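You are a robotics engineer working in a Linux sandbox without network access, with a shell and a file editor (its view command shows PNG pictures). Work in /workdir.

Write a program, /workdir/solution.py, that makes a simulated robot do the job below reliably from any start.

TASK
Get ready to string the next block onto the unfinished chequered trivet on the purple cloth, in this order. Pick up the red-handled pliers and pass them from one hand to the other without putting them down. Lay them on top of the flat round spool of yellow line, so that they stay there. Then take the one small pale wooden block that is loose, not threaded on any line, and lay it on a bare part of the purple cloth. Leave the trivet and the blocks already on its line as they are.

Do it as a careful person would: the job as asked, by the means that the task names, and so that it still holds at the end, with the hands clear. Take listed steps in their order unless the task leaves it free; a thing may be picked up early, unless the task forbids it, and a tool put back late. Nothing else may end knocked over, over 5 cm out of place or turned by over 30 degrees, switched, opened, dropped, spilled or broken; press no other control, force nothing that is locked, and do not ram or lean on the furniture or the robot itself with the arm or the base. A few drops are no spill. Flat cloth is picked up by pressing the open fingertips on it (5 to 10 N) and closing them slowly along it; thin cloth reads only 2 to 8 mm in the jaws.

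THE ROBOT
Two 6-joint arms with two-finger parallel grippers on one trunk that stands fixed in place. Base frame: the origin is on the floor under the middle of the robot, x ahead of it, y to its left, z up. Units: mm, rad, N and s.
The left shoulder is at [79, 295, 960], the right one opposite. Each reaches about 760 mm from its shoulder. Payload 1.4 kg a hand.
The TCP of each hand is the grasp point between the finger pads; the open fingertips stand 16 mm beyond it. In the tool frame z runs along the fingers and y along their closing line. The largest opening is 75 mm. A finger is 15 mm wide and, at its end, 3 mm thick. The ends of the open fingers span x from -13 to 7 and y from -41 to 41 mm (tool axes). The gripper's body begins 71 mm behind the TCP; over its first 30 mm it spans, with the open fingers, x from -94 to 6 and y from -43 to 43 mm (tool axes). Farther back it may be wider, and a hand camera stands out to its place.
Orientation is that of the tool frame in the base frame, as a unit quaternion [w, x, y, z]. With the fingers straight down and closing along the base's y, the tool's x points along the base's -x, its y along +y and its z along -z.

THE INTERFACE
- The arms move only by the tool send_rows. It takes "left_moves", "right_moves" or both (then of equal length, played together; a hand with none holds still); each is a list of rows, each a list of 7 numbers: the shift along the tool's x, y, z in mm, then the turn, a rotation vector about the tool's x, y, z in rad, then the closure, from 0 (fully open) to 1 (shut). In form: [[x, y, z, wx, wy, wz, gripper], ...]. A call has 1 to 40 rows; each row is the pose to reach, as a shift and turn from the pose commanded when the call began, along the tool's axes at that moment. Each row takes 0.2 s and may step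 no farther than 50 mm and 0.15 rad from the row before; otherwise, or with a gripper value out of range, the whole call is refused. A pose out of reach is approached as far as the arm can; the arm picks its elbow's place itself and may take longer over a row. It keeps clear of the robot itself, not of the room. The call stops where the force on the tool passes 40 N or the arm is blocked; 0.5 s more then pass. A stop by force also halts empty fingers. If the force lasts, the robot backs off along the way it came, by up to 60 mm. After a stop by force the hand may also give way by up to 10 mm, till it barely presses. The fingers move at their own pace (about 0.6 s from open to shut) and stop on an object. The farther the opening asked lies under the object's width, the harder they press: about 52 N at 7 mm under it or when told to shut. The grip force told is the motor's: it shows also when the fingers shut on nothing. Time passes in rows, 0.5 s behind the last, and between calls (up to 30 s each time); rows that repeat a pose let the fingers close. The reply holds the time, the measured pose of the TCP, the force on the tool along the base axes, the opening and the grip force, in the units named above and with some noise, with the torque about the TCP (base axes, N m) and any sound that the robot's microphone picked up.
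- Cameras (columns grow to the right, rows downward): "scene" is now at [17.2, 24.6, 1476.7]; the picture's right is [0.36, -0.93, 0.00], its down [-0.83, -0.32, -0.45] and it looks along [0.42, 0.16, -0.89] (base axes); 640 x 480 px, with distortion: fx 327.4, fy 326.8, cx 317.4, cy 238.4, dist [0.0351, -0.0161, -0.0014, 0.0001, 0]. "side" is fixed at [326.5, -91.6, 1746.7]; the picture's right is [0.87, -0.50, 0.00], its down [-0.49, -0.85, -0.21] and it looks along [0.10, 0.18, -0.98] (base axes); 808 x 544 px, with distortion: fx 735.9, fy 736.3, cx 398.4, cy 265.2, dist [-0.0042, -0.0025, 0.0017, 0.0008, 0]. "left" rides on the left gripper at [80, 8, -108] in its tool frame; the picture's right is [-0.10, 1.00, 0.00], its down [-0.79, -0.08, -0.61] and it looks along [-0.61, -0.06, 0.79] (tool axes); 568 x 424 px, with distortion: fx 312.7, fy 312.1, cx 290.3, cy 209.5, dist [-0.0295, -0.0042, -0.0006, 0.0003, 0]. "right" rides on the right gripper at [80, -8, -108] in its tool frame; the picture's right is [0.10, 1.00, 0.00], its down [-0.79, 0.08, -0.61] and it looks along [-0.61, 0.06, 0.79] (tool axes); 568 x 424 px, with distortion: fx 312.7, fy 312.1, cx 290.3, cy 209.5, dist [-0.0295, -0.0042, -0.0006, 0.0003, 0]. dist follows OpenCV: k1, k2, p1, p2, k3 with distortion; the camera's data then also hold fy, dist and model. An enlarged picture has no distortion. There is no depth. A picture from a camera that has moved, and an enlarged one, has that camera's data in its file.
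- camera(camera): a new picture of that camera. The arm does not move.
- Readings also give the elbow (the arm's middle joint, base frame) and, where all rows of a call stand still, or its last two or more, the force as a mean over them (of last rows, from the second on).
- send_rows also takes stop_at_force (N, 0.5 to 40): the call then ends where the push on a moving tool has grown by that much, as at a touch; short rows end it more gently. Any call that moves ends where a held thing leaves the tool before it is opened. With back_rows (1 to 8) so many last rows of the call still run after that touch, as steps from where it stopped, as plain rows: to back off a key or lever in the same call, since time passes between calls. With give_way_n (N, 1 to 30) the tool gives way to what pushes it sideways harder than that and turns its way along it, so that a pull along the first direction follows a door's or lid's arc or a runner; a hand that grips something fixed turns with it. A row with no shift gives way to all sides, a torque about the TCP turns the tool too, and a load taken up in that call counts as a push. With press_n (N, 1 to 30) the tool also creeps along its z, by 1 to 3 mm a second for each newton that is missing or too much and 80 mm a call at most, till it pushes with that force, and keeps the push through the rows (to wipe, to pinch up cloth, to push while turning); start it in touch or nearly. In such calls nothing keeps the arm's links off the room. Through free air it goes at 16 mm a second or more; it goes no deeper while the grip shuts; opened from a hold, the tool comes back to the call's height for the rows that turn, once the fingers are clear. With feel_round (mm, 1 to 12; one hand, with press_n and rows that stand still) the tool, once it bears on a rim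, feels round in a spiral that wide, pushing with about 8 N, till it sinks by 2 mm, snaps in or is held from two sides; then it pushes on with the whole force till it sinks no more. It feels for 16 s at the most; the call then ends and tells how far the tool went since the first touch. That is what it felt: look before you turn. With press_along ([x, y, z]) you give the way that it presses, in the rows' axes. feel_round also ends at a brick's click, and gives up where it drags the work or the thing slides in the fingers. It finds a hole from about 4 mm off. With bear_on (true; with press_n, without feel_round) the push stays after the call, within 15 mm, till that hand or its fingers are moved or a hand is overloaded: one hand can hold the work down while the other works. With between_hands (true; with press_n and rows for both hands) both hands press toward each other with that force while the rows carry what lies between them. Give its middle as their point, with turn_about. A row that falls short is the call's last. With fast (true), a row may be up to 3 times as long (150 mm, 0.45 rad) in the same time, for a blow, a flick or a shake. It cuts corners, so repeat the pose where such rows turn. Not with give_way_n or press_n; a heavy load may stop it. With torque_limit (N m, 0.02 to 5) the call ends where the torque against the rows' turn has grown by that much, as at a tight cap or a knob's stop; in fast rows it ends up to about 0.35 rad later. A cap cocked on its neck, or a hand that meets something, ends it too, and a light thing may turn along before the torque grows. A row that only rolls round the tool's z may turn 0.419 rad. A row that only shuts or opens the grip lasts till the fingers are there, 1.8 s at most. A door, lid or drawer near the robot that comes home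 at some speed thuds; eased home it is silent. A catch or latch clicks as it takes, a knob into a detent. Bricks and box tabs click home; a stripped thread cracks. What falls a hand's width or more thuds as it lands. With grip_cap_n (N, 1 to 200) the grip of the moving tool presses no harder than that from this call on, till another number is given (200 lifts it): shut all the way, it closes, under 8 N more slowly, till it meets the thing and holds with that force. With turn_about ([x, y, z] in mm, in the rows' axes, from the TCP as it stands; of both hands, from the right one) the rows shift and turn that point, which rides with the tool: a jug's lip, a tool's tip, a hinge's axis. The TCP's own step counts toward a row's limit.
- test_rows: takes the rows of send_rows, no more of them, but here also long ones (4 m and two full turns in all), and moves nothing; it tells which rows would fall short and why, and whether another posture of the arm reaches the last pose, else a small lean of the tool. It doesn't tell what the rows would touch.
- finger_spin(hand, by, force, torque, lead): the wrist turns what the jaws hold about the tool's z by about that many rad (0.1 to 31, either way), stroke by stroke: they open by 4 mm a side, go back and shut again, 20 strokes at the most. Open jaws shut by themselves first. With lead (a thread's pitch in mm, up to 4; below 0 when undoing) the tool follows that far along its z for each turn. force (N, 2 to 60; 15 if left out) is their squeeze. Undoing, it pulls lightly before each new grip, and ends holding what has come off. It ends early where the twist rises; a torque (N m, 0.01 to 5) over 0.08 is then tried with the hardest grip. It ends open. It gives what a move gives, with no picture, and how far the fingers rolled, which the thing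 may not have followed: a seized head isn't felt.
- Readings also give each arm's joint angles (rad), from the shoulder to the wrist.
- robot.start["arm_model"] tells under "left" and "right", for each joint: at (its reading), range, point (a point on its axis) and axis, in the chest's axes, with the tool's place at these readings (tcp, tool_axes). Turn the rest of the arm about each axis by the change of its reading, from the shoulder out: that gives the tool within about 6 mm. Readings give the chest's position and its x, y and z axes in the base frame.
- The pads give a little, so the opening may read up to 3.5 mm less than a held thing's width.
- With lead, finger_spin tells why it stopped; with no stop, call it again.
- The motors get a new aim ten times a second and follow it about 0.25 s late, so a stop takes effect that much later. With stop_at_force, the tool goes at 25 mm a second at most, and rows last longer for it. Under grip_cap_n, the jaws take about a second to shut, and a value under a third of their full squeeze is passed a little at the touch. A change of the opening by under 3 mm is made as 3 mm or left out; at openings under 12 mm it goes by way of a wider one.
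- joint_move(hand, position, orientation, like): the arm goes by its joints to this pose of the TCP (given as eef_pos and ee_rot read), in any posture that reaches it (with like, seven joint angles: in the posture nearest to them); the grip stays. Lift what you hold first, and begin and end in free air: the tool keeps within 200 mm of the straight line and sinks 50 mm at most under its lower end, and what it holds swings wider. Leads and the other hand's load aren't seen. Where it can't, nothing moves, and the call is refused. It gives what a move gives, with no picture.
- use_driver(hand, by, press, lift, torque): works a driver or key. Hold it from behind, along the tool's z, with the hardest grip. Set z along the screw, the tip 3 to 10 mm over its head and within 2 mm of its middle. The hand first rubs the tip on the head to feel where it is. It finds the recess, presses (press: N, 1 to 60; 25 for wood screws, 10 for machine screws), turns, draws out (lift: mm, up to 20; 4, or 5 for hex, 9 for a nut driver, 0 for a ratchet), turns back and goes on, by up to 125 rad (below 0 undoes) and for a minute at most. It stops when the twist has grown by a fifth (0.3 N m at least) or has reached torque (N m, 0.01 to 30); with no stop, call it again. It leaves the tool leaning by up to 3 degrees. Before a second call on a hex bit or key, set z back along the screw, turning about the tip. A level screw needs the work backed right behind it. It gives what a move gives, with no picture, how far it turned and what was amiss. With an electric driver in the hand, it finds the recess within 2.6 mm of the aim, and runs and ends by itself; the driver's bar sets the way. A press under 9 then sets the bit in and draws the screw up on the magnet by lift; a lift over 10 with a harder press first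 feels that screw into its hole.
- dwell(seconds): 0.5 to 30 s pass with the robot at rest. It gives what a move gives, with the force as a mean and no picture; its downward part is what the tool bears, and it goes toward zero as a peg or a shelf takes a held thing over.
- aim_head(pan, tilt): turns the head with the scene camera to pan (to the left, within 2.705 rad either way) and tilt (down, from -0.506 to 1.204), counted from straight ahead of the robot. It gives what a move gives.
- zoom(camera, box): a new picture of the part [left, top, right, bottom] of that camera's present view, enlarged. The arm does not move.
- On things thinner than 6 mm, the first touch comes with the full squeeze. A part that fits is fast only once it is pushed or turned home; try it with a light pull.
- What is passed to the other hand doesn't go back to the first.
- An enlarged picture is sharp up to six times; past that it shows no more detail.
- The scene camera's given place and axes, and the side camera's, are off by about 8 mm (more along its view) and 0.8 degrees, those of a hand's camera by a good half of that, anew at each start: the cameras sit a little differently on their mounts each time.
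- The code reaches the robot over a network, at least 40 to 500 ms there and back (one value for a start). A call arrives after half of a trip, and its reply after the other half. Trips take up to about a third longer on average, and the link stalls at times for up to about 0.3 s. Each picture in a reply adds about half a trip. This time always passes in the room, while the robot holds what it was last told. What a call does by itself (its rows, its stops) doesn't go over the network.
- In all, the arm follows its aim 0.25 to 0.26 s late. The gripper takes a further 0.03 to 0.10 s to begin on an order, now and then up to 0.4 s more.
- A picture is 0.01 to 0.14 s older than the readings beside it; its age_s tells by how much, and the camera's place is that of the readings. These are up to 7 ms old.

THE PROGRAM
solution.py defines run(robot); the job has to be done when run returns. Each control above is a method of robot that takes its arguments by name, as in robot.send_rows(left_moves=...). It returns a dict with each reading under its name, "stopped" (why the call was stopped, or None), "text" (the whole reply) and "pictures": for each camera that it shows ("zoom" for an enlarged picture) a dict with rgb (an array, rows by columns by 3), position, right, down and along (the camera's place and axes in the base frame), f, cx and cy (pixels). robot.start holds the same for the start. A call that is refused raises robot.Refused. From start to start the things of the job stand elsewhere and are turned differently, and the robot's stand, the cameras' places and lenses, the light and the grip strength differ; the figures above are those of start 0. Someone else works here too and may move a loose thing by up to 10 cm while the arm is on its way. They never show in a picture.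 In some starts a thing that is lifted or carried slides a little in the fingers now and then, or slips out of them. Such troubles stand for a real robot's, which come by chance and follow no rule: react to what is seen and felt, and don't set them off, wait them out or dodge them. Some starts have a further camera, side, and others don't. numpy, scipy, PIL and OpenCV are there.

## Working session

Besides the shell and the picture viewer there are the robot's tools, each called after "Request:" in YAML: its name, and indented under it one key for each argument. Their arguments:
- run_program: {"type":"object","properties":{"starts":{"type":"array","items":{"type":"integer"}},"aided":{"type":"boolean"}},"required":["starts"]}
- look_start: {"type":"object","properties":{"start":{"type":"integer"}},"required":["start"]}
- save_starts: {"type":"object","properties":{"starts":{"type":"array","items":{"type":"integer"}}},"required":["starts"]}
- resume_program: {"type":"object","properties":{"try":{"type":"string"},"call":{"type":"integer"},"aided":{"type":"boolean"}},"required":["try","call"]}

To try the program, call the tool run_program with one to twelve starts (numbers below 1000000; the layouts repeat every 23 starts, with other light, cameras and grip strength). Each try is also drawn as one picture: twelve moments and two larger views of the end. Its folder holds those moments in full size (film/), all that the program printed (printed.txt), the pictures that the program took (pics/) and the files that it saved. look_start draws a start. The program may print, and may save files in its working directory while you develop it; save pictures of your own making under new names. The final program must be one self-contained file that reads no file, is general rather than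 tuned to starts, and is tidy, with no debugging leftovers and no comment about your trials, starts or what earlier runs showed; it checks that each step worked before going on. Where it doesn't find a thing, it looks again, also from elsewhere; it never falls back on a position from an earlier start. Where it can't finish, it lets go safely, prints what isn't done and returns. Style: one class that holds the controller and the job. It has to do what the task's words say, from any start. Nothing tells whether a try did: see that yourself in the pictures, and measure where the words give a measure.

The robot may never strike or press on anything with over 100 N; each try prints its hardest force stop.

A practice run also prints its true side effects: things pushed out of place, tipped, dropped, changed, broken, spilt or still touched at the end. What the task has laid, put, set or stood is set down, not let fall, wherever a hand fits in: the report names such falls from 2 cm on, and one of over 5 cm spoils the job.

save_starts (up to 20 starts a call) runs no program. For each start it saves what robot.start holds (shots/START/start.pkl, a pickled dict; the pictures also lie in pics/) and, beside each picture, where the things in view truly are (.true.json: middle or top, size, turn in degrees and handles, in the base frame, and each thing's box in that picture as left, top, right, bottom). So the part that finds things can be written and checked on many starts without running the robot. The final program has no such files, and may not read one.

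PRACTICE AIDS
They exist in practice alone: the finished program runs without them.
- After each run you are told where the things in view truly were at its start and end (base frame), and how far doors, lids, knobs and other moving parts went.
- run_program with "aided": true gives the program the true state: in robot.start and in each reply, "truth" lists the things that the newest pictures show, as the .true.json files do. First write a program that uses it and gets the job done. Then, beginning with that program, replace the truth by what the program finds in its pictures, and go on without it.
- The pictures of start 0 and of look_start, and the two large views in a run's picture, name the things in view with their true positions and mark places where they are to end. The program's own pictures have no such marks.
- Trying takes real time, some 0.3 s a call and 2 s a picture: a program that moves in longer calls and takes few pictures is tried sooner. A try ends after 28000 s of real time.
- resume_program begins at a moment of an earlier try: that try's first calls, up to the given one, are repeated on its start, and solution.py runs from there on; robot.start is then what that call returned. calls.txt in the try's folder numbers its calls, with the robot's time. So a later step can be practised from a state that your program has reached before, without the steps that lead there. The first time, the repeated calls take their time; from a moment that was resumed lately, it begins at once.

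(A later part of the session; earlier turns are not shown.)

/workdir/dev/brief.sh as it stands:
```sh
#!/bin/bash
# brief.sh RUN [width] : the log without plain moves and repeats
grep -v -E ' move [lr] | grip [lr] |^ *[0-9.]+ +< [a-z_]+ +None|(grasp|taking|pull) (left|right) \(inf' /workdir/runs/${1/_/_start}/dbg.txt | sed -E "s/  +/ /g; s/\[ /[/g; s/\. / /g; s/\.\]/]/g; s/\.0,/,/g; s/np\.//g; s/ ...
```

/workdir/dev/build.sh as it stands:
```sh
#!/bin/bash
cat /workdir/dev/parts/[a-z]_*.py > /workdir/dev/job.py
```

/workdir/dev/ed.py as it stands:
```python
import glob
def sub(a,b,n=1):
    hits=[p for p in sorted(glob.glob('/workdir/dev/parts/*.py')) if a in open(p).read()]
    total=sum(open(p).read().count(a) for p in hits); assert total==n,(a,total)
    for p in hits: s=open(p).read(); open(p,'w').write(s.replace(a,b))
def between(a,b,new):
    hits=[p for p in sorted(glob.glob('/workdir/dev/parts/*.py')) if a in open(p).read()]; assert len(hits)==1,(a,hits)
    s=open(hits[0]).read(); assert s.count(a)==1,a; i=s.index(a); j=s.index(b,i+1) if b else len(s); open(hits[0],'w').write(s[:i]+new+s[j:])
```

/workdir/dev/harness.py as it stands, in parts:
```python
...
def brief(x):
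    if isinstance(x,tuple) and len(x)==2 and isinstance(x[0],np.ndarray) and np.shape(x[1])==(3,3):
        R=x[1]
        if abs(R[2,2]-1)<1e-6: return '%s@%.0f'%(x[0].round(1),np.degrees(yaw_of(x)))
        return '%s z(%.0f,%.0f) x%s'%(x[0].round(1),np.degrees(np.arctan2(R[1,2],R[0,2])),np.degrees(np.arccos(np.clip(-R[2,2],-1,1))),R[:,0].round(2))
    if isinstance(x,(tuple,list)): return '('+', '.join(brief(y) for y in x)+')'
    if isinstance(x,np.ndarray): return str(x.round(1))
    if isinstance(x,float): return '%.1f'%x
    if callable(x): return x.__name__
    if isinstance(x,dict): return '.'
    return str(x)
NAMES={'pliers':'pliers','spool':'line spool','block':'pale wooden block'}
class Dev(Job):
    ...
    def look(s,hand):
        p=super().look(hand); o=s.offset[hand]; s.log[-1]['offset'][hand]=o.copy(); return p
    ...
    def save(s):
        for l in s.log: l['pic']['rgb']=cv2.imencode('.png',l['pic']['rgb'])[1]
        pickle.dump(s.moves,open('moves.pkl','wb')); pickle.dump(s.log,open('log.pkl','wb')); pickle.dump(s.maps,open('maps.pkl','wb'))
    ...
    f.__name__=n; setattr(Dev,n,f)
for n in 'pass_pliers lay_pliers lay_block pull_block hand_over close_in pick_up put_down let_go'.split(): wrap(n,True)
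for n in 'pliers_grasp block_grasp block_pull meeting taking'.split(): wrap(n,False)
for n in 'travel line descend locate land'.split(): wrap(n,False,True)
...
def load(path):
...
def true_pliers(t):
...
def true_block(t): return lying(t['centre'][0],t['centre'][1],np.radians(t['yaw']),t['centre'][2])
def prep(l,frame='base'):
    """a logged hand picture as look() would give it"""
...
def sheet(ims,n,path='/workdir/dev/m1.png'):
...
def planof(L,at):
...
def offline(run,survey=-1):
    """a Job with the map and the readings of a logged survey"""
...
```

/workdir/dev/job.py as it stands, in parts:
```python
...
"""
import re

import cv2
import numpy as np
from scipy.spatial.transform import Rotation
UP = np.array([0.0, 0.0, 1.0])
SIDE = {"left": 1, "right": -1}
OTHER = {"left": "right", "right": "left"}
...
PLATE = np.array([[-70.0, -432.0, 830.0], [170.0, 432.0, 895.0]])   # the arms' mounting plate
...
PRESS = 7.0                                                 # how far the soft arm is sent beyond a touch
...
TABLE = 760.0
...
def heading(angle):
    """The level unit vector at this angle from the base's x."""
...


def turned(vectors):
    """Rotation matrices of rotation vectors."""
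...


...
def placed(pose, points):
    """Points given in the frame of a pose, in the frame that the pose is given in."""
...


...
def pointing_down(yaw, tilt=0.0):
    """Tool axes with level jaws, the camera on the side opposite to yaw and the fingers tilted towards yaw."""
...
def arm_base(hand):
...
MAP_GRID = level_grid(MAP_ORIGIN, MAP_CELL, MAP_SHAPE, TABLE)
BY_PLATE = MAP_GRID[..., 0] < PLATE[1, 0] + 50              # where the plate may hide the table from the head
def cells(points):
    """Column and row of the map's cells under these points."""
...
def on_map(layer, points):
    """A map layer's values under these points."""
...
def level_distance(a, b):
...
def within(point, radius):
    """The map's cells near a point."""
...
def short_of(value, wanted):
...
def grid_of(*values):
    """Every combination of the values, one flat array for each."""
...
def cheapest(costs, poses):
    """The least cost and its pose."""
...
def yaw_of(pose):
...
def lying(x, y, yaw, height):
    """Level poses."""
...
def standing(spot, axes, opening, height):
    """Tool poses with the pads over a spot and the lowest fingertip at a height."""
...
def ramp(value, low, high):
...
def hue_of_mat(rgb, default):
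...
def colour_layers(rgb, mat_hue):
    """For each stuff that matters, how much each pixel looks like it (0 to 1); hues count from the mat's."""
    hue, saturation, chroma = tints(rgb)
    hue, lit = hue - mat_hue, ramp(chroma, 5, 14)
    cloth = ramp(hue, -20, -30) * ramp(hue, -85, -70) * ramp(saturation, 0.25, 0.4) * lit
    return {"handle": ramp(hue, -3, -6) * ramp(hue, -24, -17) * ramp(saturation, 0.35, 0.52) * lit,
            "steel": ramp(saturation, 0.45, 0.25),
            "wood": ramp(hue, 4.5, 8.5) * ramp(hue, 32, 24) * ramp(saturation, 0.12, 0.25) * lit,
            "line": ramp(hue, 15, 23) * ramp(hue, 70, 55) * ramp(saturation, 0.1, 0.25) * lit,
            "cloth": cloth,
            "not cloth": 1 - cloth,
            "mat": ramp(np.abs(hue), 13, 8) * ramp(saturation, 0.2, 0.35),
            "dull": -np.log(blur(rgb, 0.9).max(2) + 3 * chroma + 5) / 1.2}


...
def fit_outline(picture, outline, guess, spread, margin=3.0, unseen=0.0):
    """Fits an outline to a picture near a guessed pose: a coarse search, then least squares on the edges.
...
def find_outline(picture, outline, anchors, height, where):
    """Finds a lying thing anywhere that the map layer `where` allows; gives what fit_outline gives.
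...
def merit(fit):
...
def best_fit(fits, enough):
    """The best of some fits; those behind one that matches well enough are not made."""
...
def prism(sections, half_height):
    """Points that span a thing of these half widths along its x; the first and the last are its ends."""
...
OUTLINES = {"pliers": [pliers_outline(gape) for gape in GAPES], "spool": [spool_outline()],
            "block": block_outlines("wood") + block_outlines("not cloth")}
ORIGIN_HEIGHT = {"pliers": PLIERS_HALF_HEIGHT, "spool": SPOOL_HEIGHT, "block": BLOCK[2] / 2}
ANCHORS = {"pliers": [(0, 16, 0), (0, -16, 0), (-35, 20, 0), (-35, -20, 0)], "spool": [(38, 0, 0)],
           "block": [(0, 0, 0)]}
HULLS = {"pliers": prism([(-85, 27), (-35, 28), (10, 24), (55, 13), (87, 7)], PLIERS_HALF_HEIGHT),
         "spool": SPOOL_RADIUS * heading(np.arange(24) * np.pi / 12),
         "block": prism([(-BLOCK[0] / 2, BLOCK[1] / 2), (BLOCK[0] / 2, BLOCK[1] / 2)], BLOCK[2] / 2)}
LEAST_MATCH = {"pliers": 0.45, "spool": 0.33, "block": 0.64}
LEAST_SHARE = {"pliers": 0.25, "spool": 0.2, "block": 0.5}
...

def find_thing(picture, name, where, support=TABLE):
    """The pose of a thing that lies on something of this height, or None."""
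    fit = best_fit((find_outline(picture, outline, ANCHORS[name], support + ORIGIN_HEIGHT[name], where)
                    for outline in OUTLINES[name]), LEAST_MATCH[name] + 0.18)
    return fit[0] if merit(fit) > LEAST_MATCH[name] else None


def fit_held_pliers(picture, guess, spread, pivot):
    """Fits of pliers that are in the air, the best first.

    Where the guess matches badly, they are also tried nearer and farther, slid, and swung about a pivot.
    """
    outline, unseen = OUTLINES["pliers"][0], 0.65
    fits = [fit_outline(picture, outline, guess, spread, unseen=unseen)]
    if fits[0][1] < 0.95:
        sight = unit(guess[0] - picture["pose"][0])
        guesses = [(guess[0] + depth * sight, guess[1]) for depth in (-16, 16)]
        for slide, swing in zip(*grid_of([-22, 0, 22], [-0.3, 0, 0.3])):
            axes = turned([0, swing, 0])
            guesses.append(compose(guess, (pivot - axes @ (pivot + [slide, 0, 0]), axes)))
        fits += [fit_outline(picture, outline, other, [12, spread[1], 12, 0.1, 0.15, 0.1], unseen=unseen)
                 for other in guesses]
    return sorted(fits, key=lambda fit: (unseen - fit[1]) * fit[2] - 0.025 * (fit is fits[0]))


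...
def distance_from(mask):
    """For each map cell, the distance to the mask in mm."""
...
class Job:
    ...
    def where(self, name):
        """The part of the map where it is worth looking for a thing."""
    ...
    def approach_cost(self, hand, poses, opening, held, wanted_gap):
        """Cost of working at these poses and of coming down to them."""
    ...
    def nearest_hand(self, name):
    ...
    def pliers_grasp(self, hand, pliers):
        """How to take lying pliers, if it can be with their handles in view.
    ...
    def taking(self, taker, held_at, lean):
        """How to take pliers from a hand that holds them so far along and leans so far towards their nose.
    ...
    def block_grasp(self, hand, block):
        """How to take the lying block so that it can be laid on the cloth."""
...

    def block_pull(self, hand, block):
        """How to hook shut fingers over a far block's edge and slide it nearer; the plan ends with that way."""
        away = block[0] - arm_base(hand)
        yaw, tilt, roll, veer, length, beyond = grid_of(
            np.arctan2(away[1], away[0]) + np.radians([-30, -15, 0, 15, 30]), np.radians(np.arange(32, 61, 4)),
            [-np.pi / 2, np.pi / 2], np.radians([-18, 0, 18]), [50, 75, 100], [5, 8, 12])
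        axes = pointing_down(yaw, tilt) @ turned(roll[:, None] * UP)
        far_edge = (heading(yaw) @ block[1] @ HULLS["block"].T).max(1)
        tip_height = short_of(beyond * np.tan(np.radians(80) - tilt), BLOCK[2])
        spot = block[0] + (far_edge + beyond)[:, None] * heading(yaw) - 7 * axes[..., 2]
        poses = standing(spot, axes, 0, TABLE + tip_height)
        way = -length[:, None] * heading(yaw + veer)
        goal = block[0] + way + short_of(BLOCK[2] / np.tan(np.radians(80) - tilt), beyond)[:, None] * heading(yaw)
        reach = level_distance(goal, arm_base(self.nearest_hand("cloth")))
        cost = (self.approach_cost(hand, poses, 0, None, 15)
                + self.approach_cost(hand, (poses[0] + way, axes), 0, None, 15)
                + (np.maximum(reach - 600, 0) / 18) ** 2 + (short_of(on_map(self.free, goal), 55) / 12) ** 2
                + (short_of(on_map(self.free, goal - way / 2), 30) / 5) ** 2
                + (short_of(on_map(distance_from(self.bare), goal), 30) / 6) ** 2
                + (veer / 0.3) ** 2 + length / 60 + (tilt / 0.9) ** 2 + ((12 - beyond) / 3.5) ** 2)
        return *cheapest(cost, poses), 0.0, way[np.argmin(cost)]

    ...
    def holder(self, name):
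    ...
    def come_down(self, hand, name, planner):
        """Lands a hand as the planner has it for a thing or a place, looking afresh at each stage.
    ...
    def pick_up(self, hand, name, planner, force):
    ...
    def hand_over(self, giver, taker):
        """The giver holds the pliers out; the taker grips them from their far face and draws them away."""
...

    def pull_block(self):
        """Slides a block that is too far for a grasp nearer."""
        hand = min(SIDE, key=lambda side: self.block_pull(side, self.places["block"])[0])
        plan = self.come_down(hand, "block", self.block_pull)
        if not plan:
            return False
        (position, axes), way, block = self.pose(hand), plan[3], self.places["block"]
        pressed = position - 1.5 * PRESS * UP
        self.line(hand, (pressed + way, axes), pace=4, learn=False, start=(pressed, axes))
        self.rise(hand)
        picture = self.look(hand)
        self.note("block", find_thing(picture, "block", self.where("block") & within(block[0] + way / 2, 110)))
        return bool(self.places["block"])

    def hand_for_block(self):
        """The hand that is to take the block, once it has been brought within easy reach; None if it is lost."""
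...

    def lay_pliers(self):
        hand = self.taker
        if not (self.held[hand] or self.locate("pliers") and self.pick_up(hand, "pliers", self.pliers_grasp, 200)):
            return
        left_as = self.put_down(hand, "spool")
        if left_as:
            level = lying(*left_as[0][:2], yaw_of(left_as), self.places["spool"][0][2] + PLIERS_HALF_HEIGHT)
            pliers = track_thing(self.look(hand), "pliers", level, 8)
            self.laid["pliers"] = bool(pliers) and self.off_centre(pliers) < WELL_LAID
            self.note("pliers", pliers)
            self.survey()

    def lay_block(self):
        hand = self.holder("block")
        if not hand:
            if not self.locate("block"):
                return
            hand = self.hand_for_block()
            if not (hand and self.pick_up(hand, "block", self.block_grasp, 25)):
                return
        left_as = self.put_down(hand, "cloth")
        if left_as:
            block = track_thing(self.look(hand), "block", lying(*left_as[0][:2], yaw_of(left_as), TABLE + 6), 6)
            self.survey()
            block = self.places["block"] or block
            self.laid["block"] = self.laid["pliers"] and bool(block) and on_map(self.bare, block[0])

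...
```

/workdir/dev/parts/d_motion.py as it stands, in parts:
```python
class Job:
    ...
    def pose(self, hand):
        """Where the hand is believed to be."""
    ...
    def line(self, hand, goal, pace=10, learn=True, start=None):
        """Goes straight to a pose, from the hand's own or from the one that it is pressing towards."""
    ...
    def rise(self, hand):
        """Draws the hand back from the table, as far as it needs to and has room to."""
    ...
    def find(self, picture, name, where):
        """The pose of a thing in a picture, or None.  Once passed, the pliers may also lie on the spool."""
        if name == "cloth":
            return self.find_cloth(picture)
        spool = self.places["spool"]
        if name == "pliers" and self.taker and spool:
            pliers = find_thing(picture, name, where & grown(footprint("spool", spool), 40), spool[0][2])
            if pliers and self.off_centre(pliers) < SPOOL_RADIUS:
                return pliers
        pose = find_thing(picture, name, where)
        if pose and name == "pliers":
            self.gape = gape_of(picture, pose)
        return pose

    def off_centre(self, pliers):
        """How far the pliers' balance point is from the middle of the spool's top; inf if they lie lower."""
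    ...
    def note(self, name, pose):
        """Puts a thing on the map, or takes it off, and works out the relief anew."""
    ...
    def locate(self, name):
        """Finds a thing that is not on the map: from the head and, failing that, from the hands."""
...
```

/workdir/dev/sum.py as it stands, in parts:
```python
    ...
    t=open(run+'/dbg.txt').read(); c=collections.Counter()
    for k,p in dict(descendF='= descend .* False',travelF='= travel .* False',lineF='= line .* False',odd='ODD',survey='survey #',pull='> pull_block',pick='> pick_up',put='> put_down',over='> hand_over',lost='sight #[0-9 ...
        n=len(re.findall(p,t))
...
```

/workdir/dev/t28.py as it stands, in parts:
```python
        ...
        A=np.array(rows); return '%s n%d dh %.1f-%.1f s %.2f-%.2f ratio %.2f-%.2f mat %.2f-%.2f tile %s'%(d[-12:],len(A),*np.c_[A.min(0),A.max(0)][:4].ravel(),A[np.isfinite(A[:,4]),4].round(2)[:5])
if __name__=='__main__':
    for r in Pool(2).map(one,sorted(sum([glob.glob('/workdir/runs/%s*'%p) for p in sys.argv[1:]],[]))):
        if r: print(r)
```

View /workdir/dev/m1.png

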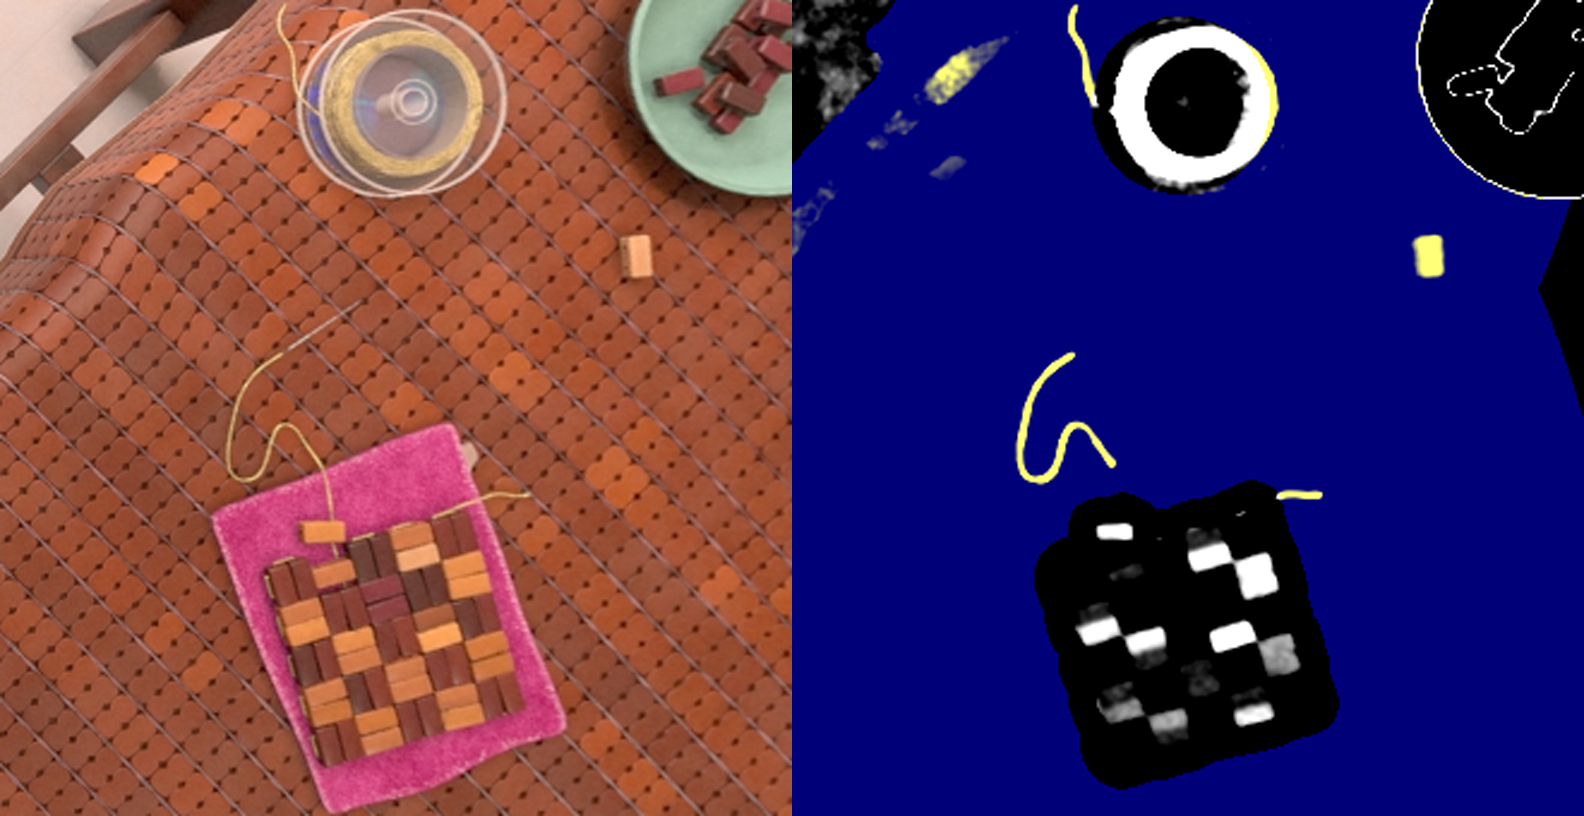

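```bash
cd /workdir && cp dev/job.py dev/job_v022.py && python - <<'E'
import sys; sys.path.insert(0,'/workdir/dev')
from ed import *
sub('''    cloth = ramp(hue, -20, -30) * ramp(hue, -85, -70) * ramp(saturation, 0.25, 0.4) * lit
''','''    cloth = ramp(hue, -20, -30) * ramp(hue, -85, -70) * ramp(saturation, 0.25, 0.4) * lit
    mat = ramp(np.abs(hue), 13, 8) * ramp(saturation, 0.2, 0.35)
    vivid = np.maximum(saturation - np.average(saturation, weights=mat + 1e-6), 0)   # as the mat's lighter tiles are
''')
sub('''"wood": ramp(hue, 4.5, 8.5)''','''"wood": ramp(hue - 25 * vivid, 4.5, 8.5)''')
sub('''"mat": ramp(np.abs(hue), 13, 8) * ramp(saturation, 0.2, 0.35),''','''"mat": mat,''')
sub('''           "block": [(0, 0, 0)]}''','''           "block": [(0, 0, 0), (5, 0, 0)]}''')
E
dev/build.sh; cat > dev/t29.py <<'E'
import sys,glob,os; sys.path.insert(0,'/workdir/dev')
from harness import *
import job_v022 as old
from multiprocessing import Pool
def one(d):
    try: j=offline(d.split('/')[-1].replace('start',''),0)
    except Exception as e: return None
    L=j.L; plan=planof(L,j.at); T=L[j.at]['T']
    if 'pale wooden block' not in T: return None
    t=true_block(T['pale wooden block']); j.places['block']=None; where=j.where('block'); r=d[-12:]
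    for M in (old,job):
        p=dict(plan,layers=M.colour_layers(plan['rgb'],hue_of_mat(plan['rgb'],11)))
        a=M.find_thing(p,'block',where); f=M.find_outline(p,OUTLINES['block'][0],M.ANCHORS['block'],TABLE+4,where&within(t[0],40))
        fp=max(M.find_outline(p,o,M.ANCHORS['block'],TABLE+4,where&~within(t[0],55))[1] for o in OUTLINES['block'][:2])
        r+=' | %s true %.2f false %.2f'%('ok' if a and level_distance(a[0],t[0])<35 else 'BAD',f[1],fp)
    rows=[]
    for l in L:
        if l['cam'] in SIDE:
            for cam,o,res,g in l['fits']:
                if o[0][0]=='wood' and res[1]>.6 and res[2]>.5:
                    p=prep(l); p['pose']=cam
                    f=job.fit_outline(p,o,res[0],[4,4,0,0,0,.2]); rows.append([res[1],f[1],level_distance(f[0][0],res[0][0])]); break
    if rows: A=np.array(rows); r+=' | hand min %.2f -> %.2f worst drop %.2f shift %.1f'%(A[:,0].min(),A[:,1].min(),(A[:,0]-A[:,1]).max(),A[:,2].max())
    return r
if __name__=='__main__':
    for r in Pool(2).map(one,sorted(sum([glob.glob('/workdir/runs/%s*'%p) for p in sys.argv[1:]],[]))):
        if r: print(r)
E
time python dev/t29.py 017 019 021 022
```

```text
s/017_start0 | ok true 0.96 false 0.60 | ok true 0.94 false 0.60 | hand min 0.63 -> 0.49 worst drop 0.26 shift 1.1
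/017_start12 | ok true 0.98 false 0.48 | ok true 0.99 false 0.50 | hand min 0.63 -> 0.62 worst drop 0.19 shift 0.8
/017_start13 | BAD true 0.98 false 0.70 | ok true 0.99 false 0.68 | hand min 0.60 -> 0.61 worst drop -0.00 shift 0.1
/017_start15 | ok true 0.97 false 0.80 | ok true 1.00 false 0.57 | hand min 0.70 -> 0.74 worst drop -0.00 shift 0.1
s/019_start1 | ok true 0.95 false 0.54 | ok true 0.95 false 0.46 | hand min 0.91 -> 0.92 worst drop -0.01 shift 0.1
/019_start18 | ok true 0.99 false 0.69 | ok true 0.99 false 0.70 | hand min 0.77 -> 0.75 worst drop 0.23 shift 7.0
/019_start19 | ok true 0.94 false 0.59 | ok true 0.92 false 0.62 | hand min 0.61 -> 0.45 worst drop 0.17 shift 3.2
s/019_start2 | ok true 0.97 false 0.60 | ok true 0.97 false 0.61 | hand min 0.63 -> 0.64 worst drop 0.02 shift 0.7
/019_start20 | ok true 0.94 false 0.62 | ok true 0.96 false 0.61 | hand min 0.97 -> 1.00 worst drop 0.00 shift 0.1
/019_start21 | ok true 0.95 false 0.60 | ok true 0.97 false 0.62 | hand min 0.76 -> 0.78 worst drop 0.01 shift 0.1
/019_start22 | ok true 0.95 false 0.60 | ok true 0.95 false 0.67 | hand min 0.75 -> 0.76 worst drop 0.01 shift 0.1
021_start106 | ok true 0.99 false 0.57 | ok true 0.99 false 0.65
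021_start107 | ok true 0.97 false 0.83 | ok true 0.96 false 0.80 | hand min 0.79 -> 0.84 worst drop 0.01 shift 0.1
021_start108 | ok true 0.98 false 0.73 | ok true 0.98 false 0.70 | hand min 0.72 -> 0.75 worst drop 0.02 shift 0.2
021_start109 | ok true 0.97 false 0.61 | ok true 0.97 false 0.61 | hand min 0.95 -> 0.95 worst drop 0.00 shift 0.2
021_start110 | ok true 0.99 false 0.60 | ok true 0.99 false 0.62 | hand min 1.00 -> 1.00 worst drop 0.00 shift 0.1
021_start111 | ok true 0.99 false 0.50 | ok true 0.99 false 0.61 | hand min 0.79 -> 0.79 worst drop 0.00 shift 0.1
021_start112 | ok true 0.81 false 0.62 | ok true 0.99 false 0.62 | hand min 0.64 -> 0.57 worst drop 0.10 shift 0.8
021_start113 | ok true 0.99 false 0.50 | ok true 0.99 false 0.52 | hand min 0.71 -> 0.72 worst drop 0.00 shift 0.1
021_start114 | ok true 0.99 false 0.62 | ok true 0.99 false 0.61 | hand min 0.75 -> 0.76 worst drop -0.00 shift 0.1
021_start115 | ok true 0.98 false 0.56 | ok true 0.97 false 0.62 | hand min 0.67 -> 0.55 worst drop 0.17 shift 0.7
021_start116 | ok true 0.92 false 0.45 | ok true 0.89 false 0.60 | hand min 0.84 -> 0.81 worst drop 0.03 shift 0.1
021_start117 | ok true 0.97 false 0.62 | ok true 0.97 false 0.62
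022_start106 | ok true 0.99 false 0.67 | ok true 0.99 false 0.67 | hand min 0.77 -> 0.77 worst drop 0.08 shift 1.1
022_start112 | ok true 0.81 false 0.64 | ok true 0.99 false 0.62 | hand min 0.60 -> 0.58 worst drop 0.02 shift 0.3
022_start117 | ok true 0.97 false 0.61 | ok true 0.97 false 0.62 | hand min 0.62 -> 0.61 worst drop 0.10 shift 0.6
022_start118 | ok true 0.90 false 0.60 | ok true 0.89 false 0.61 | hand min 0.76 -> 0.76 worst drop 0.00 shift 0.1
022_start119 | BAD true 0.98 false 0.72 | ok true 0.99 false 0.62 | hand min 0.71 -> 0.69 worst drop 0.02 shift 0.5
022_start120 | ok true 0.99 false 0.48 | ok true 0.99 false 0.60 | hand min 0.97 -> 0.85 worst drop 0.12 shift 1.2
022_start121 | ok true 0.97 false 0.42 | ok true 0.97 false 0.41 | hand min 0.61 -> 0.44 worst drop 0.20 shift 2.3
022_start122 | ok true 0.83 false 0.60 | ok true 0.65 false 0.62 | hand min 0.92 -> 0.87 worst drop 0.05 shift 0.7
real	1m15.973s
user	2m17.605s
sys	0m5.782s
```

```bash
cd /workdir && python - <<'E'
import sys; sys.path.insert(0,'/workdir/dev')
from ed import *
sub('''    mat = ramp(np.abs(hue), 13, 8) * ramp(saturation, 0.2, 0.35)
    vivid = np.maximum(saturation - np.average(saturation, weights=mat + 1e-6), 0)   # as the mat's lighter tiles are
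''','')
sub('''"wood": ramp(hue - 25 * vivid, 4.5, 8.5)''','''"wood": ramp(hue, 4.5, 8.5)''')
sub('''"mat": mat,''','''"mat": ramp(np.abs(hue), 13, 8) * ramp(saturation, 0.2, 0.35),''')
E
dev/build.sh; cat > dev/t30.py <<'E'
import sys,glob,os; sys.path.insert(0,'/workdir/dev')
from harness import *
from multiprocessing import Pool
def one(d):
    try: j=offline(d.split('/')[-1].replace('start',''),0)
    except Exception as e: return None
    L=j.L; p=planof(L,j.at); T=L[j.at]['T']
    if 'pale wooden block' not in T: return None
    t=true_block(T['pale wooden block']); j.places['block']=None; where=j.where('block')
    a=find_thing(p,'block',where); f=find_outline(p,OUTLINES['block'][0],ANCHORS['block'],TABLE+4,where&within(t[0],40))
    fp=max([(find_outline(p,o,ANCHORS['block'],TABLE+4,where&~within(t[0],55)),k) for k,o in enumerate(OUTLINES['block'][:2])],key=lambda f:f[0][1])
    c,r=cells(fp[0][0][0]); im=np.pad((255*(p['rgb'][...,::-1]/255.)**.7).astype(np.uint8),((30,30),(30,30),(0,0)))[r:r+60,c:c+60]
    im=cv2.resize(im,None,fx=3,fy=3,interpolation=cv2.INTER_CUBIC); cv2.putText(im,'%s %s %.2f/%.2f k%d'%(d[-3:],'ok' if a and level_distance(a[0],t[0])<35 else 'BAD',f[1],fp[0][1],fp[1]),(2,12),0,.42,(255,255,255)); cv2.putText(im,str(fp[0][0][0][:2].round()),(2,175),0,.42,(255,255,255)); return im
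if __name__=='__main__':
    sheet([r for r in Pool(2).map(one,sorted(sum([glob.glob('/workdir/runs/%s*'%p) for p in sys.argv[1:]],[]))) if r is not None],8)
E
python dev/t30.py 017 019 021 022
```

```text
(no output)
```

View /workdir/dev/m1.png

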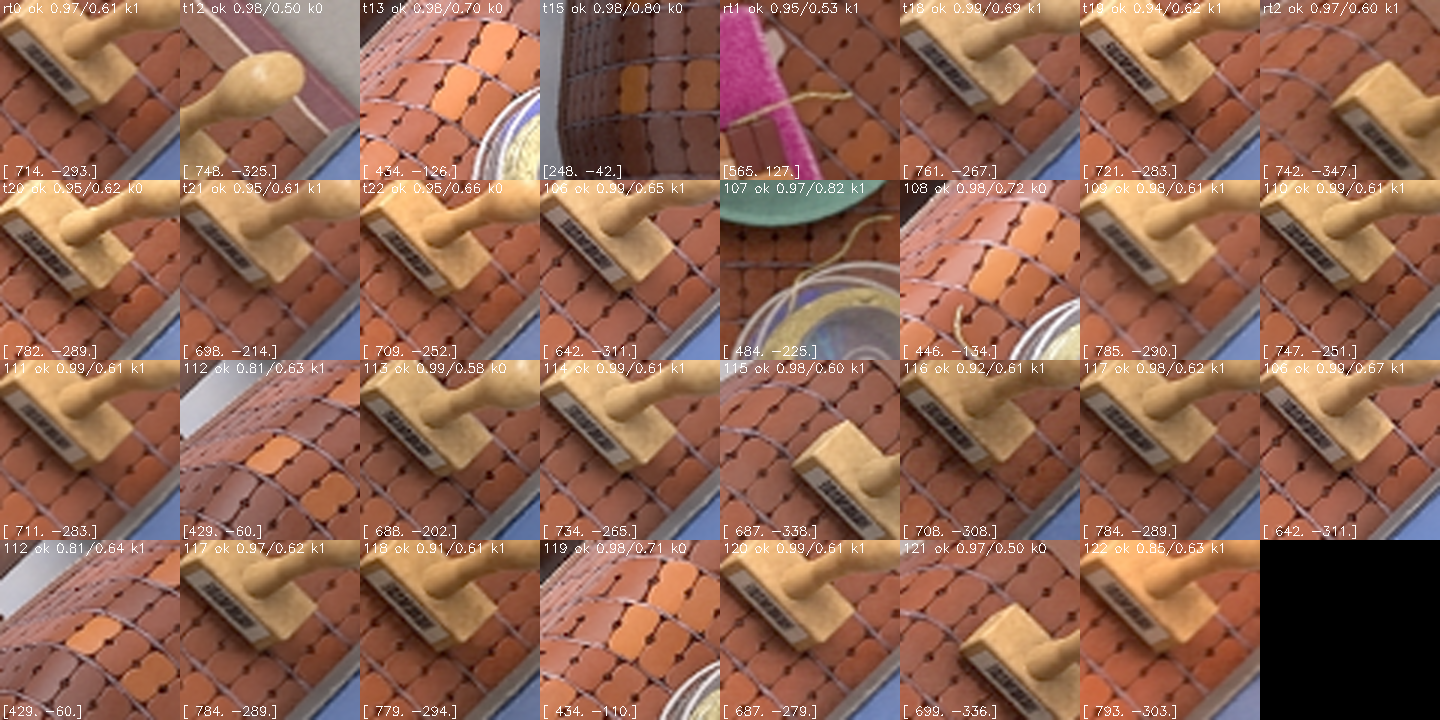

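```bash
cd /workdir && python - <<'E'
import sys; sys.path.insert(0,'/workdir/dev')
from ed import *
sub('''import re

import cv2''','''import re
from functools import partial

import cv2''')
between('''def find_thing(picture''','''def fit_held_pliers''','''def find_thing(picture, name, where, support=TABLE, last=None):
    """The pose of a thing that lies on something of this height, or None.  Far from its last place it must be plain."""
    fit = best_fit((find_outline(picture, outline, ANCHORS[name], support + ORIGIN_HEIGHT[name], where)
                    for outline in OUTLINES[name]), LEAST_MATCH[name] + 0.18)
    strayed = fit[0] is not None and last is not None and level_distance(fit[0][0], last) > 200
    return fit[0] if merit(fit) > LEAST_MATCH[name] + 0.16 * strayed else None


''')
sub('''        pose = find_thing(picture, name, where)
''','''        pose = find_thing(picture, name, where, last=self.last_known.get(name))
''')
sub('''LEAST_MATCH = {''','''HOOKED = {"pliers": prism([(32, 15), (66, 15)], 4.7), "block": HULLS["block"]}   # the part to slide a thing by
LEAST_MATCH = {''')
between('''    def block_pull(''',None,'''    def pulling(self, name, hand, pose):
        """How to hook shut fingers behind a thing and slide it into easier reach; the plan ends with that way."""
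        part = placed(pose, HOOKED[name])
        middle, height = part.mean(0), part[:, 2].max() - TABLE
        away = (middle - arm_base(hand)) * np.sign(level_distance(middle, arm_base(hand)) - 400)
        yaw, tilt, roll, veer, length, beyond = grid_of(
            np.arctan2(away[1], away[0]) + np.radians([-30, -15, 0, 15, 30]), np.radians(np.arange(32, 61, 4)),
            [-np.pi / 2, np.pi / 2], np.radians([-18, 0, 18]), [50, 75, 100], [5, 8, 12])
        axes = pointing_down(yaw, tilt) @ turned(roll[:, None] * UP)
        far_edge, slope = (heading(yaw) @ (part - middle).T).max(1), np.tan(np.radians(80) - tilt)
        spot = middle + (far_edge + beyond)[:, None] * heading(yaw) - 7 * axes[..., 2]
        poses = standing(spot, axes, 0, TABLE + short_of(beyond * slope, height))
        way = -length[:, None] * heading(yaw + veer)
        goal = middle + way + short_of(height / slope, beyond)[:, None] * heading(yaw)
        reach = level_distance(goal, arm_base(self.nearest_hand("cloth") if name == "block" else hand))
        cost = (self.approach_cost(hand, poses, 0, None, 15)
                + self.approach_cost(hand, (poses[0] + way, axes), 0, None, 15)
                + (short_of(600, reach) / 18) ** 2 + (short_of(goal[:, 0], PLATE[1, 0] + 110) / 18) ** 2
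                + (short_of(on_map(self.free, goal), 55) / 12) ** 2
                + (short_of(on_map(self.free, goal - way / 2), 30) / 5) ** 2
                + (short_of(on_map(distance_from(self.bare), goal), 30) / 6) ** 2
                + (veer / 0.3) ** 2 + length / 60 + (tilt / 0.9) ** 2 + ((12 - beyond) / 3.5) ** 2)
        return *cheapest(cost, poses), 0.0, way[np.argmin(cost)]
''')
between('''    def pull_block(self):''','''    def lay_pliers(self):''','''    def pull(self, name, hands):
        """Slides a thing with the best placed of these hands, and looks where it has got to."""
        hand = min(hands, key=lambda side: self.pulling(name, side, self.places[name])[0])
        plan = self.come_down(hand, name, partial(self.pulling, name))
        if not plan:
            return False
        (position, axes), way, start = self.pose(hand), plan[3], self.places[name][0]
        pressed = position - 1.5 * PRESS * UP
        self.line(hand, (pressed + way, axes), pace=4, learn=False, start=(pressed, axes))
        self.rise(hand)
        self.note(name, self.find(self.look(hand), name, self.where(name) & within(start + way / 2, 110)))
        return bool(self.places[name])

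    def bring_in_reach(self, name, hands, planner, bearable):
        """Slides a thing that lies too far or too near till one of these hands can grasp it.  False if it is lost."""
        for pulls in range(4):
            cost = min(planner(hand, self.places[name])[0] for hand in hands)
            if cost < bearable + 3 * pulls or not self.pull(name, hands):
                break
        return bool(self.places[name])

    # ------------------------------------------------------------------------------------------ the job

    def pass_pliers(self):
        giver = self.holder("pliers")
        if not giver:
            if self.places["block"] and level_distance(self.places["block"][0], self.places["spool"][0]) < 160:
                self.bring_in_reach("block", SIDE, self.block_grasp, 4.5)       # before the pliers are in the way
            if not (self.locate("pliers") and self.bring_in_reach("pliers", SIDE, self.pliers_grasp, 18)):
                return
            giver = min(SIDE, key=lambda hand: self.pliers_grasp(hand, self.places["pliers"])[0]
                        + min(self.taking(OTHER[hand], 50, 0.2)[0], 100))
            if not self.pick_up(giver, "pliers", self.pliers_grasp, 200):
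                return
        self.hand_over(giver, OTHER[giver])

''')
sub('''        if not (self.held[hand] or self.locate("pliers") and self.pick_up(hand, "pliers", self.pliers_grasp, 200)):
            return
''','''        if not self.held[hand]:
            if not self.locate("pliers"):
                return
            if self.off_centre(self.places["pliers"]) == np.inf:
                self.bring_in_reach("pliers", [hand], self.pliers_grasp, 40)
            if not (self.places["pliers"] and self.pick_up(hand, "pliers", self.pliers_grasp, 200)):
                return
''')
sub('''            if not self.locate("block"):
                return
            hand = self.hand_for_block()
            if not (hand and self.pick_up(hand, "block", self.block_grasp, 25)):
''','''            if not (self.locate("block") and self.bring_in_reach("block", SIDE, self.block_grasp, 4.5)):
                return
            hand = min(SIDE, key=lambda side: self.block_grasp(side, self.places["block"])[0])
            if not self.pick_up(hand, "block", self.block_grasp, 25):
''')
s=open('/workdir/dev/harness.py').read()
s=s.replace("lay_block pull_block hand_over","lay_block pull hand_over").replace("block_grasp block_pull meeting","block_grasp pulling meeting").replace("if callable(x): return x.__name__","if callable(x): return getattr(x,'__name__','pulling')")
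open('/workdir/dev/harness.py','w').write(s)
s=open('/workdir/dev/sum.py').read().replace("> pull_block","> pull ")
open('/workdir/dev/sum.py','w').write(s)
s=open('/workdir/dev/brief.sh').read().replace("(grasp|taking|pull) (left|right) \\(inf","(grasp|taking) (left|right) \\(inf")
open('/workdir/dev/brief.sh','w').write(s)
E
dev/build.sh; awk 'length>120{print FILENAME": "FNR}' dev/parts/*.py; cat > dev/t31.py <<'E'
import sys; sys.path.insert(0,'/workdir/dev')
from harness import *
j=offline('022_120',0)
print('grasp cost (left) shut | open ; pull cost')
for y in (230,310,390,470):
  for x in (150,175,200,230):
    row=[]
    for yaw in range(-180,180,45):
        p=lying(x,y,np.radians(yaw),768.); c=[]
        for g in (0,.6):
            j.gape=g; c.append(j.pliers_grasp('left',p)[0])
        row.append('%3.0f/%3.0f;%3s'%(*c,'%.0f'%j.pulling('pliers','left',p)[0] if max(c)>18 else '-'))
    print(x,y,' | '.join(row))
print(brief(j.pulling('pliers','left',lying(168,358,np.radians(-82),768.))))
E
python dev/t31.py
```

```text
grasp cost (left) shut | open ; pull cost
150 230  11/inf;inf |  26/inf;inf | inf/inf;inf |  25/ 25; 28 |   6/  6;  - |  24/ 24; 15 | inf/inf;inf |  26/inf;inf
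175 230   9/inf;inf |  13/inf;inf | inf/inf;105 |   7/  7;  - |   3/  3;  - |   6/  6;  - | inf/inf; 26 |  14/inf;inf
200 230   7/inf;inf |   8/inf;inf | inf/inf;  8 |   4/  4;  - |   2/  2;  - |   3/  3;  - | inf/inf;  3 |   9/inf;inf
230 230   7/inf; 21 |   7/inf; 11 |   8/  8;  - |   2/  2;  - |   1/  1;  - |   1/  1;  - |  10/ 10;  - |   7/inf;  5
150 310  11/inf;inf |  26/inf;inf | inf/inf;inf |  25/ 25; 14 |   6/  6;  - |  24/ 24; 10 | inf/inf;inf |  26/inf;inf
175 310   9/inf;inf |  13/inf;inf | inf/inf; 28 |   7/  7;  - |   3/  3;  - |   6/  6;  - | inf/inf; 17 |  14/inf;inf
200 310   7/inf;inf |   8/inf;inf | inf/inf;  3 |   4/  4;  - |   2/  2;  - |   3/  3;  - | inf/inf;  3 |   9/inf;inf
230 310   7/inf; 14 |   7/inf;  6 |   9/  9;  - |   2/  2;  - |   1/  1;  - |   1/  1;  - |   7/  7;  - |   7/inf;  4
150 390  11/inf;inf |  11/inf;inf |  14/inf;inf |  25/ 25; 10 |   6/  6;  - |   7/  7;  - |   9/  9;  - |  26/inf;inf
175 390   9/inf;inf |  10/inf;inf |  14/inf; 19 |   7/  7;  - |   3/  3;  - |   6/  6;  - |   9/  9;  - |  14/inf;inf
200 390   7/inf;inf |   8/inf;inf |  13/inf;  3 |   4/  4;  - |   2/  2;  - |   3/  3;  - |   7/  7;  - |   9/inf;inf
230 390   7/ 26; 12 |   7/inf;  4 |  10/ 12;  - |   2/  2;  - |   1/  1;  - |   1/  1;  - |   3/  3;  - |   7/ 28;  4
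150 470   8/inf;149 |   8/inf;284 |   7/inf;inf |   8/ 25;  8 |   3/  3;  - |   2/  2;  - |   1/  1;  - |   2/  2;  -
175 470   8/inf; 69 |   7/inf;inf |   7/inf; 49 |   7/  7;  - |   3/  3;  - |   1/  1;  - |   1/  1;  - |   2/  2;  -
200 470   7/inf; 22 |   7/ 23;inf |   7/inf;  3 |   2/  2;  - |   2/  2;  - |   1/  1;  - |   1/  1;  - |   1/  1;  -
230 470   7/ 10;  - |   6/ 14;  - |   6/ 12;  - |   1/  1;  - |   1/  1;  - |   1/  1;  - |   0/  0;  - |   1/  1;  -
(22.0, [165.1 307.7 781.6] z(-175,44) x[ 0.08 -1.   -0.  ], 0.0, [99.7  8.2 -0. ])
```

```bash
cd /workdir && grep -h "truly, at the start" -r runs/02*/printed.txt 2>/dev/null | head -2; cat > dev/t32.py <<'E'
import sys,glob,os,re; sys.path.insert(0,'/workdir/dev')
from harness import *
# the person's moves seen so far
for d in sorted(glob.glob('/workdir/runs/01[2-9]*')+glob.glob('/workdir/runs/02*')):
    if not os.path.exists(d+'/log.pkl'): continue
    L=pickle.load(open(d+'/log.pkl','rb')); last={}
    for l in L:
        for n in ('pliers','line spool','pale wooden block'):
            t=l['truth'].get(n)
            if not t: continue
            c=np.array(t['centre'],float)
            if n in last and level_distance(c,last[n][0])>25 and not any(l['held'].values()) | (n=='pale wooden block' and 'pull' in l['tag']) and abs(c[2]-last[n][0][2])<2 and not last[n][2]: print(d[-12:],n,last[n][0],last[n][1],'->',c,t['yaw'],round(level_distance(c,last[n][0])),l['tag'])
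            if n=='line spool' and n in last and level_distance(c,last[n][0])>25: print(d[-12:],n,last[n][0],'->',c,round(level_distance(c,last[n][0])),l['tag'])
            last[n]=(c,t['yaw'],any(h and h[0] in n for h in l['held'].values()))
E
python dev/t32.py 2>&1 | grep -v "block.*put_down\|block.*survey"
```

```text
s/012_start8 pliers [322. 297. 768.] -93.0 -> [355. 338. 768.] -128.0 53 pass_pliers/pick_up
/015_start15 pliers [593. 298. 768.] -18.0 -> [510. 344. 768.] -66.0 95 pass_pliers/pick_up
/015_start16 pliers [310. 410. 768.] 150.0 -> [250. 420. 768.] -175.0 61 pass_pliers/pick_up
/017_start13 pliers [262. 303. 768.] -165.0 -> [314. 360. 768.] 168.0 77 pass_pliers/pick_up
021_start107 pliers [593. 298. 768.] -18.0 -> [541. 347. 768.] -64.0 71 pass_pliers/pick_up
021_start108 pliers [310. 410. 768.] 150.0 -> [235. 422. 768.] -153.0 76 pass_pliers/pick_up
021_start110 pliers [227. 465. 768.] 40.0 -> [241. 382. 768.] 27.0 84 pass_pliers/pick_up
021_start111 pliers [285. 385. 768.] -177.0 -> [309. 346. 768.] 162.0 46 pass_pliers/pick_up
022_start119 pliers [292. 303. 768.] -150.0 -> [322. 389. 768.] -176.0 91 pass_pliers/pick_up
022_start120 pliers [228. 334. 768.] -47.0 -> [171. 348. 768.] -68.0 59 pass_pliers/pick_up
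022_start121 pliers [369. 412. 768.] 160.0 -> [428. 477. 768.] 153.0 88 pass_pliers/pick_up
```

```bash
cd /workdir && cat > dev/t33.py <<'E'
import sys,glob,os,re,json; sys.path.insert(0,'/workdir/dev')
from harness import *
from multiprocessing import Pool
def one(d):
    j=offline(d,0); T=j.L[j.at]['T']; p0=true_pliers(T['pliers']); rnd=np.random.default_rng(1); out=[]
    for k in range(40):
        c=p0[0]+rnd.uniform(45,100)*heading(np.array(rnd.uniform(0,7))); p=lying(c[0],c[1],yaw_of(p0)+rnd.uniform(-.8,.8),768.)
        if on_map(distance_from(~(j.table|(BY_PLATE&(MAP_GRID[...,1]>330)))),placed(p,HULLS['pliers'])).min()<15 or c[0]<140 or on_map(distance_from(j.bare),placed(p,HULLS['pliers'])).min()<5: continue
        j.gape=rnd.choice([0.1,.3,.55,.63]); g=j.pliers_grasp('left',p)[0]
        out.append([*c[:2],np.degrees(yaw_of(p)),j.gape,g,j.pulling('pliers','left',p)[0] if g>18 else 0])
    return np.array(out).reshape(-1,6)
if __name__=='__main__':
    R=['021_%d'%k for k in range(106,118)]+['022_%d'%k for k in range(118,123)]+['019_%d'%k for k in (1,2,18,19,20,21,22)]
    A=np.vstack(Pool(2).map(one,R)); np.save('dev/mc.npy',A)
    print(len(A),'hard',(A[:,4]>18).sum(),'inf',np.isinf(A[:,4]).sum(),'and no pull',(np.isinf(A[:,4])&(A[:,5]>30)).sum()); print(A[A[:,4]>18].round(1))
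E
time python dev/t33.py
```

```text
734 hard 39 inf 26 and no pull 11
[[ 165.2  402.8  -64.7    0.3    inf   12.7]
 [ 219.6  415.7 -125.3    0.6    inf    7.7]
 [ 153.2  501.4 -114.     0.6    inf   79.1]
 [ 247.5  387.8 -165.9    0.6   25.     6.6]
 [ 238.3  351.9  129.5    0.6   19.3    3.3]
 [ 254.2  390.7 -173.8    0.6   20.2    3.8]
 [ 234.   333.2  139.7    0.6    inf   25.4]
 [ 211.5  371.6  142.9    0.3    inf    inf]
 [ 235.2  337.7  155.2    0.3    inf   35.3]
 [ 214.7  424.   178.3    0.6    inf    inf]
 [ 248.1  360.7  162.9    0.3   18.8   44. ]
 [ 235.7  384.4  140.     0.6   19.7    3.8]
 [ 150.3  479.9  -57.8    0.3    inf   26.7]
 [ 230.7  373.2  139.5    0.6   26.9   88.9]
 [ 202.   424.9  151.     0.6    inf  120.6]
 [ 223.1  388.9  117.3    0.6   19.4   25.8]
 [ 211.3  401.5  157.2    0.6    inf    inf]
 [ 224.2  365.3  164.2    0.6    inf   73.5]
 [ 260.4  379.8 -176.1    0.6   22.6    2.6]
 [ 184.1  355.9  -74.2    0.6    inf    3.4]
 [ 182.4  278.8  -89.3    0.6    inf    5.2]
 [ 172.1  320.5  -79.5    0.3    inf    6.7]
 [ 166.   271.4  -66.5    0.6    inf    5.9]
 [ 182.6  342.3  -91.3    0.6    inf    6.2]
 [ 183.5  283.2  -73.8    0.6    inf    2.8]
 [ 168.7  322.7  -58.1    0.6   23.2    3.4]
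 [ 234.   333.2  139.7    0.6    inf    6.8]
 [ 193.4  362.   162.3    0.6    inf    inf]
 [ 192.8  394.1 -168.8    0.3    inf    inf]
 [ 221.   389.7 -161.9    0.6    inf   55.1]
 [ 248.1  360.7  162.9    0.3   18.8   54.6]
 [ 235.7  384.4  140.     0.6   19.7    6.8]
 [ 157.6  398.6  -65.3    0.6    inf   21. ]
 [ 147.4  440.4  -55.5    0.3    inf   32.1]
 [ 141.3  391.3  -42.5    0.6   36.4   33.8]
 [ 171.3  385.6  -65.6    0.3    inf    6.1]
 [ 157.8  462.1  -67.3    0.6    inf   17.2]
 [ 150.7  453.8  -58.1    0.3    inf   27. ]
 [ 158.8  403.1  -49.8    0.6   20.7    6.5]]
real	0m47.848s
user	1m26.529s
sys	0m0.890s
```

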